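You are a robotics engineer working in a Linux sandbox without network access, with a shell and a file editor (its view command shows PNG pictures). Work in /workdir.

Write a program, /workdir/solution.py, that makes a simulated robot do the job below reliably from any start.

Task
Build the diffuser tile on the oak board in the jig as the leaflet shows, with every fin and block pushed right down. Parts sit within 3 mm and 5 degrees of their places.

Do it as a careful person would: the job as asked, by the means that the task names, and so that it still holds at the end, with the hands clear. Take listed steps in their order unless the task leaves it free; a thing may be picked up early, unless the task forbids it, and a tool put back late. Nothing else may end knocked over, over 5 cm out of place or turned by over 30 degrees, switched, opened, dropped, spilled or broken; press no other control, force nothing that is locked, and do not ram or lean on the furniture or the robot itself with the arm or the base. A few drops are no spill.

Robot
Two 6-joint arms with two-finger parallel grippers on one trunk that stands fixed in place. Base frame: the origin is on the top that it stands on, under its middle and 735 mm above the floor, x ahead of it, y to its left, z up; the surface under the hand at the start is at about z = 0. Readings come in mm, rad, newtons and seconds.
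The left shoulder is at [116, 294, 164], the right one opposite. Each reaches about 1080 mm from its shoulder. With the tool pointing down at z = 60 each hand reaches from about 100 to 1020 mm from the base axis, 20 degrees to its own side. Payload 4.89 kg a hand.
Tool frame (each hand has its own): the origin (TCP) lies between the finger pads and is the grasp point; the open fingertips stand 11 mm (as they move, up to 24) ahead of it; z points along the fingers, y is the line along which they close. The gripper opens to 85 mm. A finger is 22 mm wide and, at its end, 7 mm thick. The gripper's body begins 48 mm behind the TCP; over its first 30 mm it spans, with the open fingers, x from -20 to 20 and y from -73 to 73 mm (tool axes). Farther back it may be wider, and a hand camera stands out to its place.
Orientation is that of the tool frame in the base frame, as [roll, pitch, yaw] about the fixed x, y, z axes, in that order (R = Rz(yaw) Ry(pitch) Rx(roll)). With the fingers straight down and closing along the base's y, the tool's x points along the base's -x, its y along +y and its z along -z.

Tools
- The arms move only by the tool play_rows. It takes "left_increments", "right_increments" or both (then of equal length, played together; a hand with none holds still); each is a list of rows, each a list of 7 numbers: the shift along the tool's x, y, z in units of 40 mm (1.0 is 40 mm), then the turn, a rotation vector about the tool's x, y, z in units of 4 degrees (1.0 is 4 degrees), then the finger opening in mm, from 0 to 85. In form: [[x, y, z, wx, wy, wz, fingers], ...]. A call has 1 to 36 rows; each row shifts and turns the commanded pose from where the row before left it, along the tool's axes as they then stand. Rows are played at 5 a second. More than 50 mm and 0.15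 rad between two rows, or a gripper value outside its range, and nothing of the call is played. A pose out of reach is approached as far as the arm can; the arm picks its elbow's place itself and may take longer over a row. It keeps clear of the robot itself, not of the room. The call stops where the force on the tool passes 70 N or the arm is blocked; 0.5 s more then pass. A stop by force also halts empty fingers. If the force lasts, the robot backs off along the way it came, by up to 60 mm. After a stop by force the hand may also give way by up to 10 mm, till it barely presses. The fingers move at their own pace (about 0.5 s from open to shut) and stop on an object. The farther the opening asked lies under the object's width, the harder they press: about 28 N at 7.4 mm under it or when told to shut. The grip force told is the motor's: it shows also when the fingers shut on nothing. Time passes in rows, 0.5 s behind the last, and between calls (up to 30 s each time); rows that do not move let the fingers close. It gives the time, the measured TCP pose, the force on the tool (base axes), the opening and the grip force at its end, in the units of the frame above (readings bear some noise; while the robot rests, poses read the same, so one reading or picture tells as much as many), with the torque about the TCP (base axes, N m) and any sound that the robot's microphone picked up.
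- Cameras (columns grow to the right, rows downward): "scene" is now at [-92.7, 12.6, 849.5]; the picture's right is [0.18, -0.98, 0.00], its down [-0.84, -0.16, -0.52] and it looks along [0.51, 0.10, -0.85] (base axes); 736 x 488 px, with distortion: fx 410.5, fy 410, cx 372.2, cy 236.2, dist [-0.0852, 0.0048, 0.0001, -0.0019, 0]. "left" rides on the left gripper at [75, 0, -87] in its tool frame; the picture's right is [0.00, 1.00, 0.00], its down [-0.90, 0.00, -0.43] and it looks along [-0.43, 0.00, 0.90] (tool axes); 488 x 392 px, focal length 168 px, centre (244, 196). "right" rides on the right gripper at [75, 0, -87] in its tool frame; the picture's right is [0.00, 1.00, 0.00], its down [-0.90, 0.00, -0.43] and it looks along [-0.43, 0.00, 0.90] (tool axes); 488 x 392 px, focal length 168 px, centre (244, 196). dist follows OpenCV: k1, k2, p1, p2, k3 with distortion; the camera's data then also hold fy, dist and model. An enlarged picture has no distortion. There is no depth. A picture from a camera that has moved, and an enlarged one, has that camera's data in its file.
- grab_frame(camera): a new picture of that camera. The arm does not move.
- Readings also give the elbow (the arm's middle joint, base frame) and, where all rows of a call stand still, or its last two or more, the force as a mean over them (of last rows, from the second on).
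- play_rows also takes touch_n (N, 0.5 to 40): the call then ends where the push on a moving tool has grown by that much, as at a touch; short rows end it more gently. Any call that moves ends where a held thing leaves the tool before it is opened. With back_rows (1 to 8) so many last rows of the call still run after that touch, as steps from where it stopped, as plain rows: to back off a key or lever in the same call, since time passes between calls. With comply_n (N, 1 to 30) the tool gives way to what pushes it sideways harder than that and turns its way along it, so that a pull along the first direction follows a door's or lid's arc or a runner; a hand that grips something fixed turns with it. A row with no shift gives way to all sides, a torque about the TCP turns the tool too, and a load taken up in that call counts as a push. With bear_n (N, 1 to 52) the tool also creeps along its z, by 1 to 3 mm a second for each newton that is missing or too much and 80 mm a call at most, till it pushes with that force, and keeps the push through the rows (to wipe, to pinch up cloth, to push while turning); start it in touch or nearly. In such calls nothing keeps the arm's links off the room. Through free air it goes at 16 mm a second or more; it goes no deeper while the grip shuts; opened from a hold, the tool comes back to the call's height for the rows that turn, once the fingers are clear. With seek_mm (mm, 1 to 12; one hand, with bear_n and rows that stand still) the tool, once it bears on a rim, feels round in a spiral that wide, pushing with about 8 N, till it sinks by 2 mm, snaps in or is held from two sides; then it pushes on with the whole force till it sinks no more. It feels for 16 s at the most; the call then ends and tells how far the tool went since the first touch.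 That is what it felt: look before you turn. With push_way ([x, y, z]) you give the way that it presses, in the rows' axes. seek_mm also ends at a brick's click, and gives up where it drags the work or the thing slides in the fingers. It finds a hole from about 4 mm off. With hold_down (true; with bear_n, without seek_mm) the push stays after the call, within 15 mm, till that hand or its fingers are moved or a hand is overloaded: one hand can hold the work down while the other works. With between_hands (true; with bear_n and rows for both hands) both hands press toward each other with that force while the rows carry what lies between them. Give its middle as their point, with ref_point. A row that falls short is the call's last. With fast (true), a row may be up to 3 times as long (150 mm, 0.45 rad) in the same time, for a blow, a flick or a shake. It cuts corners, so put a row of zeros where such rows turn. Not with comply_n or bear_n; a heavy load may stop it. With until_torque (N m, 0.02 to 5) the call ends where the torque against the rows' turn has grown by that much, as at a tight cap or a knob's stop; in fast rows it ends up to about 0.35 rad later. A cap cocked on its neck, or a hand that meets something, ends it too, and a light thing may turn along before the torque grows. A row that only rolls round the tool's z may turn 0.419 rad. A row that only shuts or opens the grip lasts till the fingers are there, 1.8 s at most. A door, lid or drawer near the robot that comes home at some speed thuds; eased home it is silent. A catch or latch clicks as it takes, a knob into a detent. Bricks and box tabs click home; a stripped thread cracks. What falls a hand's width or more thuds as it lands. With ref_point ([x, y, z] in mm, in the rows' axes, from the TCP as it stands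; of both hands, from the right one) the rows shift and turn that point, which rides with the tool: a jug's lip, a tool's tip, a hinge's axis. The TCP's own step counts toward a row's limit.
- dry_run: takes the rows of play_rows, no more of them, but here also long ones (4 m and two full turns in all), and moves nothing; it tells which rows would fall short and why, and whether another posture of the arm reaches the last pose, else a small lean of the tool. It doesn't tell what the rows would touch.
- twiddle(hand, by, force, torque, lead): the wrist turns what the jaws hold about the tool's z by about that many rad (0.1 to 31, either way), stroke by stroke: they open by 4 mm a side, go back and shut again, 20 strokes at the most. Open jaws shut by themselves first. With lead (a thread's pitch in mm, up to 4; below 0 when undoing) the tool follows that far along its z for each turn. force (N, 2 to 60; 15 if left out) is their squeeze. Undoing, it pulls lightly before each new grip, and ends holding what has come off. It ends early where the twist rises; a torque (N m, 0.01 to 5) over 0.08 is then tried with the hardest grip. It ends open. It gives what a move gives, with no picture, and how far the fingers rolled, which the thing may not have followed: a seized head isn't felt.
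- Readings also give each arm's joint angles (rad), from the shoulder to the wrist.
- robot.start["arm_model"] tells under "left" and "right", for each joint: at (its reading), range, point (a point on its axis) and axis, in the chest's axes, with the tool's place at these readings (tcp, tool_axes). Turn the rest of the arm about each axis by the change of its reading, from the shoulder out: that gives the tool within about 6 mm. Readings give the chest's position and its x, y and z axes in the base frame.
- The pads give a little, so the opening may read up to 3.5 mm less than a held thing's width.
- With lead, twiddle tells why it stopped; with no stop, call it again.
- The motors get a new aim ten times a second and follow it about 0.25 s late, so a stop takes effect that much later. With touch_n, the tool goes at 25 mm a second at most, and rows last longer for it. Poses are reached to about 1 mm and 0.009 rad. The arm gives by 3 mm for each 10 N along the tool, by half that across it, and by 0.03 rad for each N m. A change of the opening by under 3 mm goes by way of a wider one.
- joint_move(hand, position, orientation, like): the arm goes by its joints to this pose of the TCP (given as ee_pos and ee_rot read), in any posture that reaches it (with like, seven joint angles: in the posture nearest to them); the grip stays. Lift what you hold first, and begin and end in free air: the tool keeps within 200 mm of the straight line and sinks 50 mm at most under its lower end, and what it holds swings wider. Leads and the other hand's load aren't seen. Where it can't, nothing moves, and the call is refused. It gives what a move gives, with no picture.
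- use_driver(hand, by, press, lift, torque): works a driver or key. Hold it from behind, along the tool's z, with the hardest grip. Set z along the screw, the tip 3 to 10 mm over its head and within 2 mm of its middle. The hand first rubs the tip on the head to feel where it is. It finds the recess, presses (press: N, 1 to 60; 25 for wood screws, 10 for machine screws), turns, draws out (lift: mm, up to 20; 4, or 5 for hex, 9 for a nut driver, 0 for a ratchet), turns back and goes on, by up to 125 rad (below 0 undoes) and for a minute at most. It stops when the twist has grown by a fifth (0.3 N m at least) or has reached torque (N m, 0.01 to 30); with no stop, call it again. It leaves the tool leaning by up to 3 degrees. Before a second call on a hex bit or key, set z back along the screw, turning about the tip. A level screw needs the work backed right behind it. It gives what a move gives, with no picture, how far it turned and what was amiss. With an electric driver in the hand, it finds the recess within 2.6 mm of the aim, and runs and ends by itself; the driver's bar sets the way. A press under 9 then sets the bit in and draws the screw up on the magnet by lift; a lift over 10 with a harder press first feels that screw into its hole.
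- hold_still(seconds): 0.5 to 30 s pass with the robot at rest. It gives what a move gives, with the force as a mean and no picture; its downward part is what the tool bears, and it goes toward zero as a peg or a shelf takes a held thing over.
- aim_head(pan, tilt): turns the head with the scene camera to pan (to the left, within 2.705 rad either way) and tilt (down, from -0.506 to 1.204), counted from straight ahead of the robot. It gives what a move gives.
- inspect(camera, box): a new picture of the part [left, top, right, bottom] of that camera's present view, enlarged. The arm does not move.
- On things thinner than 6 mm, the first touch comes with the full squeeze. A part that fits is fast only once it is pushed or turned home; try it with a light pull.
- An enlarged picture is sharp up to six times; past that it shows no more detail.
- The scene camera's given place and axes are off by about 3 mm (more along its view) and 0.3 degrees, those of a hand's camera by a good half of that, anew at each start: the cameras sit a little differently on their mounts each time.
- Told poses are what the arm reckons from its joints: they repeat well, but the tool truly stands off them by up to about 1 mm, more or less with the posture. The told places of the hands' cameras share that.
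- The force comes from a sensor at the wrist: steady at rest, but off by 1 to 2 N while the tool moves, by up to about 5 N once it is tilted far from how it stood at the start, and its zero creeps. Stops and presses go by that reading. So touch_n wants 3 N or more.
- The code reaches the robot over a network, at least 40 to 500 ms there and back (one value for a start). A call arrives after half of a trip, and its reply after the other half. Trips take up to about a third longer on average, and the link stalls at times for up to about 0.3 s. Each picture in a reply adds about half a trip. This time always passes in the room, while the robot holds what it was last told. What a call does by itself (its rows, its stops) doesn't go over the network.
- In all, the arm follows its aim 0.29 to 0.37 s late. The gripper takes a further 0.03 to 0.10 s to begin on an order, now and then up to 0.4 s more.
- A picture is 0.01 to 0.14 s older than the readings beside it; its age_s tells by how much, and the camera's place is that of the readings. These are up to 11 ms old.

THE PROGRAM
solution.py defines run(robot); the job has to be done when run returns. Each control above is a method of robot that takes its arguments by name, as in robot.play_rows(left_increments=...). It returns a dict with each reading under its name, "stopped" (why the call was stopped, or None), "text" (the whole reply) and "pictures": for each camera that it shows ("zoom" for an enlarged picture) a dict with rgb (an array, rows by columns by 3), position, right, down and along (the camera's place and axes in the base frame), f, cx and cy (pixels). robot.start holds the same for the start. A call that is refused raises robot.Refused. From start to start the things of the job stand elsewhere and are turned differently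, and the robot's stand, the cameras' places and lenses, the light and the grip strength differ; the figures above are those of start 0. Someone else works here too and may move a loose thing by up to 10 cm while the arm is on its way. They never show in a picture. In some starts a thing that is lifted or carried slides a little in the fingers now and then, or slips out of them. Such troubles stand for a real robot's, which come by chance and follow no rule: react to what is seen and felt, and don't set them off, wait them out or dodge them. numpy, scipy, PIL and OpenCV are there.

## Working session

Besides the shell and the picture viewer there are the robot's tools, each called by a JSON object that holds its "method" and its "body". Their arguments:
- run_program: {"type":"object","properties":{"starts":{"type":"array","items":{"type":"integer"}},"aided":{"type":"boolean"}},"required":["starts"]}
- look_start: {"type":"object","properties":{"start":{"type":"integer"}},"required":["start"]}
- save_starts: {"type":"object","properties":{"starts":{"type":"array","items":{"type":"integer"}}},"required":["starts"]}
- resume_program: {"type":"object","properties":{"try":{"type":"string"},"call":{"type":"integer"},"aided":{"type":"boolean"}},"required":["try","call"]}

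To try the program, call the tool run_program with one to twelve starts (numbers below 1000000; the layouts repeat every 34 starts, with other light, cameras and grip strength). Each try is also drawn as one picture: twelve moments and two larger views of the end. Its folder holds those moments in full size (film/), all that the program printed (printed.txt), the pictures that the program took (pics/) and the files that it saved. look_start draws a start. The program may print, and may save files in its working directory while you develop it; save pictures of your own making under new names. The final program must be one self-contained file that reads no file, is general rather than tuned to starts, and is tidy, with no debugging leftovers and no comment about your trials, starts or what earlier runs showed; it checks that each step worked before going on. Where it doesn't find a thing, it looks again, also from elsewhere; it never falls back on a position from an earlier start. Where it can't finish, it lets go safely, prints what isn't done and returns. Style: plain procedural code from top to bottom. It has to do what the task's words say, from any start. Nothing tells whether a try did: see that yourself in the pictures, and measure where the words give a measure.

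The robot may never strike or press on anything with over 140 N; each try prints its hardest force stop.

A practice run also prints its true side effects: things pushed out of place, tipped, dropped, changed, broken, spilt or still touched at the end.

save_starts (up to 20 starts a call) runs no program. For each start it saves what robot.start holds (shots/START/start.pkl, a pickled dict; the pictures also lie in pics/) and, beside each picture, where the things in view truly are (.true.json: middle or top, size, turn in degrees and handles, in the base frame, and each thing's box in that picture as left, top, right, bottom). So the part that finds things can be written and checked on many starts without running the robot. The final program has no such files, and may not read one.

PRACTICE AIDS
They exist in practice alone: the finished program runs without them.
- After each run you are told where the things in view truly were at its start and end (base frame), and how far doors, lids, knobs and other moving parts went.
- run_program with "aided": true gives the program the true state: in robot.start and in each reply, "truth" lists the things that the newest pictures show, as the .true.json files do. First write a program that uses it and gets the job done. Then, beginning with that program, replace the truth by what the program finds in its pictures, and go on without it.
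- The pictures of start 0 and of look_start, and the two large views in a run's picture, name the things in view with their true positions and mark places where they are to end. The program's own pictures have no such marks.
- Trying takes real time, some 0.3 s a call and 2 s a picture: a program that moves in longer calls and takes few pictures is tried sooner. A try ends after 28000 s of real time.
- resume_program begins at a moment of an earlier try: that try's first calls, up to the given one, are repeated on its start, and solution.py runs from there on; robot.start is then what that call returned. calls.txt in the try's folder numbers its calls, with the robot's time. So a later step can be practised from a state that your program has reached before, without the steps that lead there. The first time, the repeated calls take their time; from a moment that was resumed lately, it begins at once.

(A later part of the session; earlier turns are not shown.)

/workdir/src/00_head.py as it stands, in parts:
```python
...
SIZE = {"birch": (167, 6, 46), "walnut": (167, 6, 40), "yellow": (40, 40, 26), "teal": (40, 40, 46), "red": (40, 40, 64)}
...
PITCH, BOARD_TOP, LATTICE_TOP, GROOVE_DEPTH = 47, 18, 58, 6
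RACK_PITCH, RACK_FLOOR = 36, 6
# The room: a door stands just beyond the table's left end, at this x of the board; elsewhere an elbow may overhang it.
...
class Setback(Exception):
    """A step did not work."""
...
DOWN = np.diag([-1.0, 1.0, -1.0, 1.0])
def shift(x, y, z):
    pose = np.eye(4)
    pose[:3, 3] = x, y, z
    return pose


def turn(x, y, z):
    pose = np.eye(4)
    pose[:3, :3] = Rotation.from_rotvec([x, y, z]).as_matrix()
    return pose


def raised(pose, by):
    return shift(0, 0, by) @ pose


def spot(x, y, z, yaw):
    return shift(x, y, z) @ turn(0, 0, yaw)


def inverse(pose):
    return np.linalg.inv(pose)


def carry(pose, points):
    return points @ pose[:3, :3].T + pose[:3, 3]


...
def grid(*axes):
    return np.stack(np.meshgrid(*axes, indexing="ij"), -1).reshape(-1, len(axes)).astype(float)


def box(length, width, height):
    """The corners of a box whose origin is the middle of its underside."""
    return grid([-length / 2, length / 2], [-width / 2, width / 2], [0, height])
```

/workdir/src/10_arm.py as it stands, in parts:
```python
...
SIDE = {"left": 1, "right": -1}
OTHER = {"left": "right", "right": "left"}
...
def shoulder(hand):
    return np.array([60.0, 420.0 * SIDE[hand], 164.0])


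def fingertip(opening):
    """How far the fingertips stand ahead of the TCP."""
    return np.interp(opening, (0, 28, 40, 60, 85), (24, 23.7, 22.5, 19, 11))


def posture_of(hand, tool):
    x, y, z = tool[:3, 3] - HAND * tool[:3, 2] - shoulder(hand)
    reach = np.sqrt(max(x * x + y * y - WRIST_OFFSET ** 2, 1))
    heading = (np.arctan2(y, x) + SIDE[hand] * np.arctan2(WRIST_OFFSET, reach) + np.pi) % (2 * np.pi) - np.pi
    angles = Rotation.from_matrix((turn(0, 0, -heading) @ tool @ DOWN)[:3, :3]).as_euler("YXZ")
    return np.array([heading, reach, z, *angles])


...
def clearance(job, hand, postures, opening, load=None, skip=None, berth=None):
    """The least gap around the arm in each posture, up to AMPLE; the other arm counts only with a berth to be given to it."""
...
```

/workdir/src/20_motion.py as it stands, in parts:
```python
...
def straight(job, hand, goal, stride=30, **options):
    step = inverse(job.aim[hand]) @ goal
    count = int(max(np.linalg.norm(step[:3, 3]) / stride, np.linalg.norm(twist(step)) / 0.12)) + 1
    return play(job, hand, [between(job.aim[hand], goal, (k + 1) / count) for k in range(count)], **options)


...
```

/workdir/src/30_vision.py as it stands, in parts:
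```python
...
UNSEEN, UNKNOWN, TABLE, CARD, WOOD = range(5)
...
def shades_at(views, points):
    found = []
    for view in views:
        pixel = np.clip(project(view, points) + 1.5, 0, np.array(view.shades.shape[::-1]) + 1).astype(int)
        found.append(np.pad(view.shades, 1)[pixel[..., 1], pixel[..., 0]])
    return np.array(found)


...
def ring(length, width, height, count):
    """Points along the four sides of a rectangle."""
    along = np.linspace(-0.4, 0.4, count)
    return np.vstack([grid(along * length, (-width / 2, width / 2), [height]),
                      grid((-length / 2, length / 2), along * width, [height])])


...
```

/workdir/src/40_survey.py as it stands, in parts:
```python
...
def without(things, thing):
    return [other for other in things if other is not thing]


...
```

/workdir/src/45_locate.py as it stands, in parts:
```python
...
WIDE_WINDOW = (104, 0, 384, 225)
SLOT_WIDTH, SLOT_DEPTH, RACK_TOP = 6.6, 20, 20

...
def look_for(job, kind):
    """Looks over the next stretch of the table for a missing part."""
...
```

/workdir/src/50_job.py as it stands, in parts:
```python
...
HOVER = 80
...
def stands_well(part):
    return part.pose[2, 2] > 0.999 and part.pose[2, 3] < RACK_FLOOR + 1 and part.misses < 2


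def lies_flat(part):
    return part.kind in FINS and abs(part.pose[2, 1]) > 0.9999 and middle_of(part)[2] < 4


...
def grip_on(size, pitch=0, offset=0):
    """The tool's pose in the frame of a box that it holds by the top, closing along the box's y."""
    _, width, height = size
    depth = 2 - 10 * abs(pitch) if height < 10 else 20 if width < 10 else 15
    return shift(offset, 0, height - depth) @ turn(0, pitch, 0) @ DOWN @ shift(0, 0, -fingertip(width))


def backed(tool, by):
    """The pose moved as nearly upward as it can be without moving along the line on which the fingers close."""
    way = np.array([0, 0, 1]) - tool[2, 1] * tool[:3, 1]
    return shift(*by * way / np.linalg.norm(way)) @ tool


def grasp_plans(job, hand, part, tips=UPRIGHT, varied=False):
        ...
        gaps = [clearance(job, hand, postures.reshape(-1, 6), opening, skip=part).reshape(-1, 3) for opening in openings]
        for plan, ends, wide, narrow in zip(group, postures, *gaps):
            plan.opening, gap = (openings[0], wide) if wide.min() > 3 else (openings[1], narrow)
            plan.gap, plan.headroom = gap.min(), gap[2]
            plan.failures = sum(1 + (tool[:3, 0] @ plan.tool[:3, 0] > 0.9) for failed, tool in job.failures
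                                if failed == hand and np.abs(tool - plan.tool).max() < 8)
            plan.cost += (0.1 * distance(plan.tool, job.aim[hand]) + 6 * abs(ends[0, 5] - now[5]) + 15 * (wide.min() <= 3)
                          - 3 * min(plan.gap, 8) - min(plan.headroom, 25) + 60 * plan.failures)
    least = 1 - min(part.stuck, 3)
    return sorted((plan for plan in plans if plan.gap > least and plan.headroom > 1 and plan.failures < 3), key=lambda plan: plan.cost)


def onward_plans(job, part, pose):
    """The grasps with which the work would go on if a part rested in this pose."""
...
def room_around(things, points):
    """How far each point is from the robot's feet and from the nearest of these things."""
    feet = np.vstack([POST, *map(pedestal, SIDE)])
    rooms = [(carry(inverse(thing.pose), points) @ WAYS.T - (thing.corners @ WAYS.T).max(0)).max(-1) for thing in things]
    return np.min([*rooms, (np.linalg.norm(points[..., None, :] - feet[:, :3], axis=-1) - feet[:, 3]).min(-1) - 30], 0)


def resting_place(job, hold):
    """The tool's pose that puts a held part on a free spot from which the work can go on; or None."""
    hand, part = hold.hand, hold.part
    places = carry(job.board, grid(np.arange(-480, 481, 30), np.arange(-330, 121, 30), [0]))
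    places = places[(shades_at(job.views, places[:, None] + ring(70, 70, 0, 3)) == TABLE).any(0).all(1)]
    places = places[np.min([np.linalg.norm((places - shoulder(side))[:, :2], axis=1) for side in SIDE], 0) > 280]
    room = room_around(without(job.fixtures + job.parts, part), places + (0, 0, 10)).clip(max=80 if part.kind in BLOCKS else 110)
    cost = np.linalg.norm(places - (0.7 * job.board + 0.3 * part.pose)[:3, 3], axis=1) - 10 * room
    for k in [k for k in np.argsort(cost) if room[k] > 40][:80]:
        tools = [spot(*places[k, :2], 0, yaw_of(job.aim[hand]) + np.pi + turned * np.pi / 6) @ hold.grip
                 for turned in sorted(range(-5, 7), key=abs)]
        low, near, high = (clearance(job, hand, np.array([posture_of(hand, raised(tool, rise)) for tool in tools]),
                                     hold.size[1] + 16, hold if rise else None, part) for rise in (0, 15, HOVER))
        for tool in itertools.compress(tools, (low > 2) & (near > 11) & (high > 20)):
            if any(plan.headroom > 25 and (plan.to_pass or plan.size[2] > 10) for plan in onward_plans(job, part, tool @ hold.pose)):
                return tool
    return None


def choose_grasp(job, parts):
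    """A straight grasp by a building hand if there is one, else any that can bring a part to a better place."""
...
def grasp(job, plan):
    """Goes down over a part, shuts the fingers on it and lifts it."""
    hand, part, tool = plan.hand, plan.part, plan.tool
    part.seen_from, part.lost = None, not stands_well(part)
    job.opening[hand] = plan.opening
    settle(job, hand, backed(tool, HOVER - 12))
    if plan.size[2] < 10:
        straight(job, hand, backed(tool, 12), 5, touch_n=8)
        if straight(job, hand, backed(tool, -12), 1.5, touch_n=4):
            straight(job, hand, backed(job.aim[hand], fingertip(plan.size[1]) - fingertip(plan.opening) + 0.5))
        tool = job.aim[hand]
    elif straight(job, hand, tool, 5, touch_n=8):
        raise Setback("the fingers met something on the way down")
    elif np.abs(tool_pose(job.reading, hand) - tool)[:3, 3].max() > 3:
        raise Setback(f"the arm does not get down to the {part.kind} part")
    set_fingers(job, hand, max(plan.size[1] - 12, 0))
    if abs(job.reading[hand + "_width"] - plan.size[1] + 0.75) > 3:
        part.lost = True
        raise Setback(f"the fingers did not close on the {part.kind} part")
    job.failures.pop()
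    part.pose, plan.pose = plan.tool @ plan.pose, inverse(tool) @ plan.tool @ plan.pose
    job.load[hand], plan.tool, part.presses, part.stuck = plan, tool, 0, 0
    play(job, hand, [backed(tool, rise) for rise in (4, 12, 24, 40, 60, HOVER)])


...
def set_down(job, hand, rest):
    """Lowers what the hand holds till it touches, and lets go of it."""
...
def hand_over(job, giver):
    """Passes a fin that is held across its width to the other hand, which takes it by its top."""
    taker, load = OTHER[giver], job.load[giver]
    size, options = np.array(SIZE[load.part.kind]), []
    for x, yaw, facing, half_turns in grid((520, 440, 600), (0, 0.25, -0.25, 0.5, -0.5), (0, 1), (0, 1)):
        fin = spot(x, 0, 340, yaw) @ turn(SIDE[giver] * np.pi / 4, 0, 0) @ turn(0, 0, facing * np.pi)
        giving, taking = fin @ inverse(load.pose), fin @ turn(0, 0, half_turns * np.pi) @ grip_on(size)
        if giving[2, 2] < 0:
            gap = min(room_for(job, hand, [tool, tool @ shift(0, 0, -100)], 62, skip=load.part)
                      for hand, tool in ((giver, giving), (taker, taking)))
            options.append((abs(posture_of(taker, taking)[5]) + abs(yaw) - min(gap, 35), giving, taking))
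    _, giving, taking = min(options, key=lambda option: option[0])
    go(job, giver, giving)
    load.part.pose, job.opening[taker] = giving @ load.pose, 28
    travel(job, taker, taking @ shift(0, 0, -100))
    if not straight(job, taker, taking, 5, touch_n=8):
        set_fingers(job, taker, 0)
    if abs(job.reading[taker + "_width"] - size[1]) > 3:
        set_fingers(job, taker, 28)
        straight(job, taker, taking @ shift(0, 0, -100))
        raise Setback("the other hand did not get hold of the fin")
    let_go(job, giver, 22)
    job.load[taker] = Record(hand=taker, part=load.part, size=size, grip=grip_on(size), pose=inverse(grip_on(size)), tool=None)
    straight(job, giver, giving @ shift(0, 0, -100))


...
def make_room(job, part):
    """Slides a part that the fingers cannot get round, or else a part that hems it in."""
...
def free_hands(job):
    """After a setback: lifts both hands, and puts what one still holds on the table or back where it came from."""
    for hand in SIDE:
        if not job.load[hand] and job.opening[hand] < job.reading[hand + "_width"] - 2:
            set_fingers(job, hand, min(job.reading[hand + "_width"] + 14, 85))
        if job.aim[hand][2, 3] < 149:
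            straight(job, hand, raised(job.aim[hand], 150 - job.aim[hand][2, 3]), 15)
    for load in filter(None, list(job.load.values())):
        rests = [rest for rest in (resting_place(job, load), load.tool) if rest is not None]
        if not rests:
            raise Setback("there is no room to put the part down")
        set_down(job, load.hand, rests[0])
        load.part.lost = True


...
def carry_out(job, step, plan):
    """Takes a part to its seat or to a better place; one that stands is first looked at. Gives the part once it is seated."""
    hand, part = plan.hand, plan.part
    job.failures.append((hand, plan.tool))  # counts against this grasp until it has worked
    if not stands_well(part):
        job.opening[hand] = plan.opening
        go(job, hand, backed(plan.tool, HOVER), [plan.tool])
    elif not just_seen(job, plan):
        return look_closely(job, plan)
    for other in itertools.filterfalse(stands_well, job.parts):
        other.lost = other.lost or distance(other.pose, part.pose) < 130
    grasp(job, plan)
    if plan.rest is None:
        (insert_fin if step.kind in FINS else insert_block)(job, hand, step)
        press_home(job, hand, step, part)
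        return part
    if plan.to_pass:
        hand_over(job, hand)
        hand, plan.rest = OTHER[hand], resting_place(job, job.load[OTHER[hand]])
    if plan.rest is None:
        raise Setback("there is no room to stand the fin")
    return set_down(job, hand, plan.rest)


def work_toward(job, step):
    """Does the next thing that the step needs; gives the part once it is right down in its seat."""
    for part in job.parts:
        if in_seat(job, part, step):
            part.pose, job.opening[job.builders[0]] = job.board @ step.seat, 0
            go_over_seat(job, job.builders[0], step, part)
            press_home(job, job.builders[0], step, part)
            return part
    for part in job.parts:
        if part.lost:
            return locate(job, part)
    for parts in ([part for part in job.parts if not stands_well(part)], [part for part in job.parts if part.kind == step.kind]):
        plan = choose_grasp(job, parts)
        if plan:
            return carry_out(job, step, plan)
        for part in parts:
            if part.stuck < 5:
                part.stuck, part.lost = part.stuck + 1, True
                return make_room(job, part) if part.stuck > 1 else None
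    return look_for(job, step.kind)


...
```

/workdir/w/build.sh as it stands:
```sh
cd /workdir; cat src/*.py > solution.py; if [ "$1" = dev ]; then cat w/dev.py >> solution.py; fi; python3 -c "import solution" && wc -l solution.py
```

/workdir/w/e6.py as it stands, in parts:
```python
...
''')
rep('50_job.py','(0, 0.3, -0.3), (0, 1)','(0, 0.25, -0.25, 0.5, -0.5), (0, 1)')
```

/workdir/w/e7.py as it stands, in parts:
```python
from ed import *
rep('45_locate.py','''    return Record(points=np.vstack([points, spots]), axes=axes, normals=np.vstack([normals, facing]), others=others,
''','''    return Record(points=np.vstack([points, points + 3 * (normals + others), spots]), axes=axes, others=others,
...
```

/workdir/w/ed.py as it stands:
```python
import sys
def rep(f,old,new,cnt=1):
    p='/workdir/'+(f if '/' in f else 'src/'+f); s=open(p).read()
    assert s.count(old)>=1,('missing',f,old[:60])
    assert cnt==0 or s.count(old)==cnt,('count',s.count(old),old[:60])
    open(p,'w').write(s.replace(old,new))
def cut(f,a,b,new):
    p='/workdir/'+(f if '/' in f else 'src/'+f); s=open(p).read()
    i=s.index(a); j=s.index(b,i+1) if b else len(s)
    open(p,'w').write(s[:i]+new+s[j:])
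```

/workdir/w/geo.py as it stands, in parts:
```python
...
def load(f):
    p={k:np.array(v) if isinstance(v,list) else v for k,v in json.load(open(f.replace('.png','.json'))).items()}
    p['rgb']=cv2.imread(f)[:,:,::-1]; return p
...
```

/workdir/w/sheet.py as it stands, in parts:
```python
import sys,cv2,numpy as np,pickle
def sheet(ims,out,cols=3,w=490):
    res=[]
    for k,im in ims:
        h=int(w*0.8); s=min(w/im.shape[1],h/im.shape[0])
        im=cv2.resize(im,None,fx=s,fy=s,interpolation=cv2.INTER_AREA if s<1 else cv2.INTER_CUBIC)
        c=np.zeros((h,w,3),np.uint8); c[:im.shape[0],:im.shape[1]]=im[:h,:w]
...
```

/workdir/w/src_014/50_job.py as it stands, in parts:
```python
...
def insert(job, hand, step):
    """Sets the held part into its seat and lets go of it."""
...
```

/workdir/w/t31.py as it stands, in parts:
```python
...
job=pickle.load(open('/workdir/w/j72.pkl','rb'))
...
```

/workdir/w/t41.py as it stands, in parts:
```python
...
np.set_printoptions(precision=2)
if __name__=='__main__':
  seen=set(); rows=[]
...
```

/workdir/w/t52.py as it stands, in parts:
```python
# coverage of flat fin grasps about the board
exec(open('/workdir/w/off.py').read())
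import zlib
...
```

```bash
cd /workdir; grep -l "drag" runs/025_*/log.txt runs/031_*/log.txt; grep -h "set_down r" runs/036_start6019/log.txt; cat > w/t54.py <<'EOF'
exec(open('/workdir/w/off.py').read())
import zlib
def rests(run,key=None):
    S,F=pickle.load(open(f'/workdir/runs/{run}/states.pkl','rb'))
    views=pickle.loads(zlib.decompress(S['views']))
    keys=sorted(k for k in S if k!='views'); job=pickle.loads(S[key or keys[0]]); job.views=views; job.failures=[]
    p=[l for l in job.load.values() if l][0].part; job.load={h:None for h in SIDE}
    size=np.array(SIZE[p.kind]); out=[]
    for hand in SIDE:
        job.aim[hand]=spot(423,-31*-SIDE[hand],375,2.6)@DOWN
        hold=Record(hand=hand,part=p,size=size,grip=grip_on(size),pose=inverse(grip_on(size)),tool=None)
        t=time.time(); r=resting_place(job,hold); out.append((hand[0],None if r is None else (inverse(job.board)@r)[:2,3].round(),round(time.time()-t,1)))
    return job,out
if __name__=='__main__':
    print(rests('036_start6049',229)[1])
    for d in sorted(glob.glob('/workdir/runs/036_*'))+sorted(glob.glob('/workdir/runs/025_*'))+sorted(glob.glob('/workdir/runs/031_*')):
        try: j,o=rests(d.split('/')[-1]); print(d[-9:],j.board[:2,3].round(),j.builders,o)
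        except Exception as e: print(d,repr(e))
EOF
python w/t54.py 2>&1 | cut -c1-170
```

```text
runs/031_start5008/log.txt
[332  851.9] set_down r (430.4,315.4,49.9,151.4)
[451 1160.8] set_down r (430.4,315.4,43.9,151.4)
[('l', array([  -0., -210.]), 0.0), ('r', None, 0.9)]
start6019 [580.  75.] ['left'] [('l', array([   0., -210.]), 0.0), ('r', array([ 150., -240.]), 0.4)]
/workdir/runs/036_start6020 IndexError('list index out of range')
start6021 [326.  30.] ['left'] [('l', array([ -90., -210.]), 0.0), ('r', array([ -90., -210.]), 0.0)]
/workdir/runs/036_start6023 IndexError('list index out of range')
start6027 [326.  31.] ['right'] [('l', array([ -90., -210.]), 0.0), ('r', array([ -90., -210.]), 0.0)]
start6028 [ 469. -174.] ['left', 'right'] [('l', array([ -90., -180.]), 0.8), ('r', array([   0., -210.]), 0.0)]
/workdir/runs/036_start6030 IndexError('list index out of range')
start6035 [532.  75.] ['left'] [('l', array([   0., -210.]), 0.0), ('r', array([   0., -180.]), 0.9)]
start6039 [325. 132.] ['right'] [('l', array([   0., -210.]), 0.0), ('r', array([   0., -210.]), 0.0)]
start6043 [ 469. -175.] ['left', 'right'] [('l', array([ -90., -180.]), 0.7), ('r', array([   0., -210.]), 0.0)]
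start6046 [531.  77.] ['left'] [('l', array([   0., -210.]), 0.0), ('r', array([ 120., -240.]), 0.2)]
start6049 [581.  76.] ['left'] [('l', array([  -0., -210.]), 0.0), ('r', None, 0.9)]
_start204 [532.  75.] ['left'] [('l', array([   0., -210.]), 0.0), ('r', array([  30., -210.]), 0.4)]
_start205 [580.  76.] ['left'] [('l', array([   0., -210.]), 0.0), ('r', array([ 150., -240.]), 0.4)]
_start206 [532.  75.] ['left'] [('l', array([   0., -210.]), 0.0), ('r', array([ 180., -270.]), 0.8)]
_start207 [326.  30.] ['left'] [('l', array([ -90., -210.]), 0.0), ('r', array([ -90., -210.]), 0.0)]
_start208 [326.  29.] ['right'] [('l', array([ -90., -210.]), 0.0), ('r', array([ -90., -210.]), 0.0)]
_start209 [531.  75.] ['left'] [('l', array([  -0., -210.]), 0.0), ('r', array([  30., -210.]), 0.5)]
_start210 [531.  74.] ['left'] [('l', array([   0., -210.]), 0.0), ('r', array([  60., -210.]), 0.6)]
_start211 [531.  76.] ['left'] [('l', array([  -0., -210.]), 0.0), ('r', array([ 120., -240.]), 0.3)]
_start212 [531.  74.] ['left'] [('l', array([   0., -210.]), 0.0), ('r', array([  90., -240.]), 0.4)]
_start213 [325.  32.] ['right'] [('l', array([ -90., -210.]), 0.0), ('r', array([ -90., -210.]), 0.0)]
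_start214 [ 468. -175.] ['left', 'right'] [('l', array([ -60., -180.]), 0.7), ('r', array([   0., -210.]), 0.0)]
/workdir/runs/025_start215 IndexError('list index out of range')
_start215 [532.  74.] ['left'] [('l', array([   0., -210.]), 0.0), ('r', array([  60., -210.]), 0.4)]
start5008 [ 470. -172.] ['left', 'right'] [('l', array([ -90., -210.]), 0.5), ('r', array([   0., -210.]), 0.0)]
start5010 [532.  77.] ['left'] [('l', array([   0., -210.]), 0.0), ('r', array([  60., -210.]), 0.6)]
start5029 [580.  76.] ['left'] [('l', array([   0., -210.]), 0.0), ('r', None, 0.9)]
start5051 [532.  75.] ['left'] [('l', array([   0., -210.]), 0.0), ('r', array([  90., -240.]), 0.3)]
start5065 [582.  76.] ['left'] [('l', array([   0., -210.]), 0.0), ('r', array([ 150., -240.]), 0.6)]
start5068 [531.  76.] ['left'] [('l', array([   0., -210.]), 0.0), ('r', array([ 180., -270.]), 0.7)]
start5073 [530.  76.] ['left'] [('l', array([   0., -210.]), 0.0), ('r', array([  90., -240.]), 0.2)]
start5081 [580.  76.] ['left'] [('l', array([   0., -210.]), 0.0), ('r', array([  90., -210.]), 0.5)]
start5093 [530.  76.] ['left'] [('l', array([   0., -210.]), 0.0), ('r', None, 0.9)]
```

```bash
cd /workdir; cat > w/t55.py <<'EOF'
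exec(open('/workdir/w/t54.py').read().split("if __name__")[0])
for run,key in (('036_start6049',229),('031_start5029',None),('031_start5093',None)):
    job,_=rests(run,key); p=[q for q in job.parts if q.kind=='birch'][0]
    size=np.array(SIZE[p.kind]); hand='right'
    hold=Record(hand=hand,part=p,size=size,grip=grip_on(size),pose=inverse(grip_on(size)),tool=None)
    print(run,job.board[:2,3])
    for y in range(120,-391,-30):
        line=''
        for x in range(-480,481,30):
            pl=carry(job.board,np.array([[x,y,0.]]))
            if not (shades_at(job.views, pl[:, None] + ring(70, 70, 0, 3)) == TABLE).any(0).all(1)[0]: line+=' '; continue
            if min(np.linalg.norm((pl[0]-shoulder(s))[:2]) for s in SIDE)<=280: line+='s'; continue
            room=room_around(without(job.fixtures+job.parts,p),pl+(0,0,10))[0]
            if room<=40: line+='.'; continue
            tools=[spot(*pl[0,:2],0,k*np.pi/6)@hold.grip for k in range(12)]
            low,near,high=(clearance(job,hand,np.array([posture_of(hand,raised(t,rise)) for t in tools]),22,hold if rise else None,p) for rise in (0,15,HOVER))
            ok=(low>2)&(near>11)&(high>20)
            if not ok.any(): line+='x' if (low>2).any() else '-'; continue
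            line+='O' if any(any(q.headroom>25 for q in onward_plans(job,p,t@hold.pose)) for t in itertools.compress(tools,ok)) else 'n'
        print(f'{y:5d} {line}')
EOF
python w/t55.py
```

```text
036_start6049 [580.9  75.6]
  120 --  .                ..    . ....
   90 --                   .--.. .    .
   60 ----                 .--      . .
   30 -                    --. . .    .
    0   .                  ...   ... xO
  -30 - . .                    ..... OO
  -60 -      - . .               ....Os
  -90 ---    ----.               .Os   
 -120 ---    ----.               . s  s
 -150 ------------...-OO..       sss   
 -180 -----------------xO.         ssss
 -210 -------------------x      sssssss
 -240 ---------------------x...ssssss  
 -270 ------------------------Osssss   
 -300 -------------------------sssss   
 -330 -------------------------sssss   
 -360 -------------------------ss s    
 -390                                  
031_start5029 [580.3  76.5]
  120 --                   .....   .   
   90 ---                  .---. .    .
   60 -----                .--      ...
   30                      --- .      .
    0                      ..-       --
  -30                         ... .  OO
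  -60 -..    --- -                   OO
  -90 ---    ----.               xxO   
 -120 ---    ----.               .ss   
 -150 ------------..-xOx.        sss   
 -180 -----------------xO        sss   
 -210 -------------------.      sssssss
 -240 ---------------------..   sssss  
 -270 -----------------------OOsssss   
 -300 -------------------------sssss   
 -330 -------------------------sssss   
 -360 -------------------------sssss   
 -390                                  
031_start5093 [530.5  75.7]
  120                                  
   90  -..........         .- .. ---...
   60 .------OOOxx         .- .. ..-...
   30 ------     O         ..-   .  ...
    0 ----       O             . ..   .
  -30 -          .                  ...
  -60 -          .               .. ...
  -90 -                          .s    
 -120 -          .               s   s 
 -150 ----       ---OOOO..       ss    
 -180 -----..--------xOOOO       ssssss
 -210 -----------------xOOO...ss   ssss
 -240 -------------------OOOOOss       
 -270 ---------------------xOsss s     
 -300 -----------------------sss       
 -330 -----------------------sssss     
 -360 -----------------------sssss     
 -390                                  
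```

```bash
cd /workdir; cat > w/e1.py <<'EOF'
import sys; sys.path.insert(0,'/workdir/w')
from ed import *
rep('50_job.py','''    for k in [k for k in np.argsort(cost) if room[k] > 40][:80]:''','''    for k in [k for k in np.argsort(cost) if room[k] > 40]:''')
rep('50_job.py','''    """Passes a fin that is held across its width to the other hand, which takes it by its top."""
    taker, load = OTHER[giver], job.load[giver]
    size, options = np.array(SIZE[load.part.kind]), []
''','''    """Passes a fin that is held across its width to the other hand, which takes it by its top and stands it on the table."""
    taker, load = OTHER[giver], job.load[giver]
    size, options = np.array(SIZE[load.part.kind]), []
    taken = Record(hand=taker, part=load.part, size=size, grip=grip_on(size), pose=inverse(grip_on(size)))
    taken.tool = resting_place(job, taken)
    if taken.tool is None:
        raise Setback("there is no room to stand the fin")
''')
rep('50_job.py','''turn(0, 0, half_turns * np.pi) @ grip_on(size)
''','''turn(0, 0, half_turns * np.pi) @ taken.grip
''')
rep('50_job.py','''    job.load[taker] = Record(hand=taker, part=load.part, size=size, grip=grip_on(size), pose=inverse(grip_on(size)), tool=None)
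    straight(job, giver, giving @ shift(0, 0, -100))
''','''    job.load[taker] = taken
    straight(job, giver, giving @ shift(0, 0, -100))
    set_down(job, taker, taken.tool)
''')
rep('50_job.py','''        rests = [rest for rest in (resting_place(job, load), load.tool) if rest is not None]
        if not rests:
            raise Setback("there is no room to put the part down")
        set_down(job, load.hand, rests[0])
''','''        rest = resting_place(job, load)
        set_down(job, load.hand, load.tool if rest is None else rest)
''')
cut('50_job.py','''    if plan.to_pass:''','def work_toward','''    return hand_over(job, hand) if plan.to_pass else set_down(job, hand, plan.rest)


''')
cut('50_job.py','''    for parts in ([part for part in job.parts if not stands_well''','''    return look_for(job, step.kind)''','''    fallen = [part for part in job.parts if not stands_well(part)]
    in_the_way = [part for part in fallen if part.stuck < 6 and on_board(job, part)]
    wanted = sorted((part for part in job.parts if part.kind == step.kind), key=stands_well)
    plan = choose_grasp(job, fallen) or (None if in_the_way else choose_grasp(job, wanted))
    if plan:
        return carry_out(job, step, plan)
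    for part in in_the_way + wanted:
        if part.stuck < 6:
            part.stuck, part.lost = part.stuck + 1, True
            return make_room(job, part) if part.stuck > 1 else None
''')
rep('50_job.py','''def lies_flat(part):''','''def on_board(job, part):
    length, width, height = SIZE[part.kind]
    points = grid(np.linspace(-length / 2, length / 2, 9), (-width / 2, width / 2), (0, height))
    return np.abs(carry(inverse(job.board) @ part.pose, points)[:, :2]).max(1).min() < 100


def lies_flat(part):''')
rep('50_job.py','least = 1 - min(part.stuck, 3)','least = (1, 0, 0, 0, -1, -2, -2)[part.stuck]')
rep('45_locate.py','6.6, 20, 20','6.6, 20, 16')
EOF
python w/e1.py; sh w/build.sh dev; grep -n "RACK_TOP\|124, 128" src/*.py
```

```text
1653 solution.py
src/40_survey.py:91:    job.fixtures += [Record(kind="rack", pose=pose, corners=box(124, 128, 20)) for pose in racks]
src/45_locate.py:4:SLOT_WIDTH, SLOT_DEPTH, RACK_TOP = 6.6, 20, 16
src/45_locate.py:73:            corners = carry(thing.pose, box(124, 128, rack) if thing.kind == "rack" else thing.corners)
src/45_locate.py:124:    heights, supports = (height_map(job, part, middle_of(part), rack) for rack in (RACK_FLOOR, RACK_TOP))
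```

```bash
cd /workdir; cat > w/e1.py <<'EOF'
import sys; sys.path.insert(0,'/workdir/w')
from ed import *
rep('45_locate.py','SLOT_WIDTH, SLOT_DEPTH, RACK_TOP = 6.6, 20, 16','SLOT_WIDTH, SLOT_DEPTH = 6.6, 20')
rep('00_head.py','RACK_PITCH, RACK_FLOOR = 36, 6','RACK_PITCH, RACK_FLOOR, RACK_TOP = 36, 6, 16')
rep('40_survey.py','box(124, 128, 20)','box(124, 128, RACK_TOP)')
cut('50_job.py','''        straight(job, hand, backed(tool, 12), 5, touch_n=8)''','''    elif straight(job, hand, tool, 5''','''        growth = fingertip(plan.size[1]) - fingertip(plan.opening) + 0.5
        straight(job, hand, backed(tool, 12), 5, touch_n=8)
        straight(job, hand, backed(tool, -growth - (6 if lies_flat(part) else 3)), 1.5, touch_n=4)
        tool = backed(job.aim[hand], growth)
        straight(job, hand, tool)
''')
EOF
python w/e1.py; sh w/build.sh dev; sed -n '/^def grasp(job/,/^def let_go/p' src/50_job.py
```

```text
1654 solution.py
def grasp(job, plan):
    """Goes down over a part, shuts the fingers on it and lifts it."""
    hand, part, tool = plan.hand, plan.part, plan.tool
    part.seen_from, part.lost = None, not stands_well(part)
    job.opening[hand] = plan.opening
    settle(job, hand, backed(tool, HOVER - 12))
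    if plan.size[2] < 10:
        growth = fingertip(plan.size[1]) - fingertip(plan.opening) + 0.5
        straight(job, hand, backed(tool, 12), 5, touch_n=8)
        straight(job, hand, backed(tool, -growth - (6 if lies_flat(part) else 3)), 1.5, touch_n=4)
        tool = backed(job.aim[hand], growth)
        straight(job, hand, tool)
    elif straight(job, hand, tool, 5, touch_n=8):
        raise Setback("the fingers met something on the way down")
    elif np.abs(tool_pose(job.reading, hand) - tool)[:3, 3].max() > 3:
        raise Setback(f"the arm does not get down to the {part.kind} part")
    set_fingers(job, hand, max(plan.size[1] - 12, 0))
    if abs(job.reading[hand + "_width"] - plan.size[1] + 0.75) > 3:
        part.lost = True
        raise Setback(f"the fingers did not close on the {part.kind} part")
    job.failures.pop()
    part.pose, plan.pose = plan.tool @ plan.pose, inverse(tool) @ plan.tool @ plan.pose
    job.load[hand], plan.tool, part.presses, part.stuck = plan, tool, 0, 0
    play(job, hand, [backed(tool, rise) for rise in (4, 12, 24, 40, 60, HOVER)])


def let_go(job, hand, spare):
```

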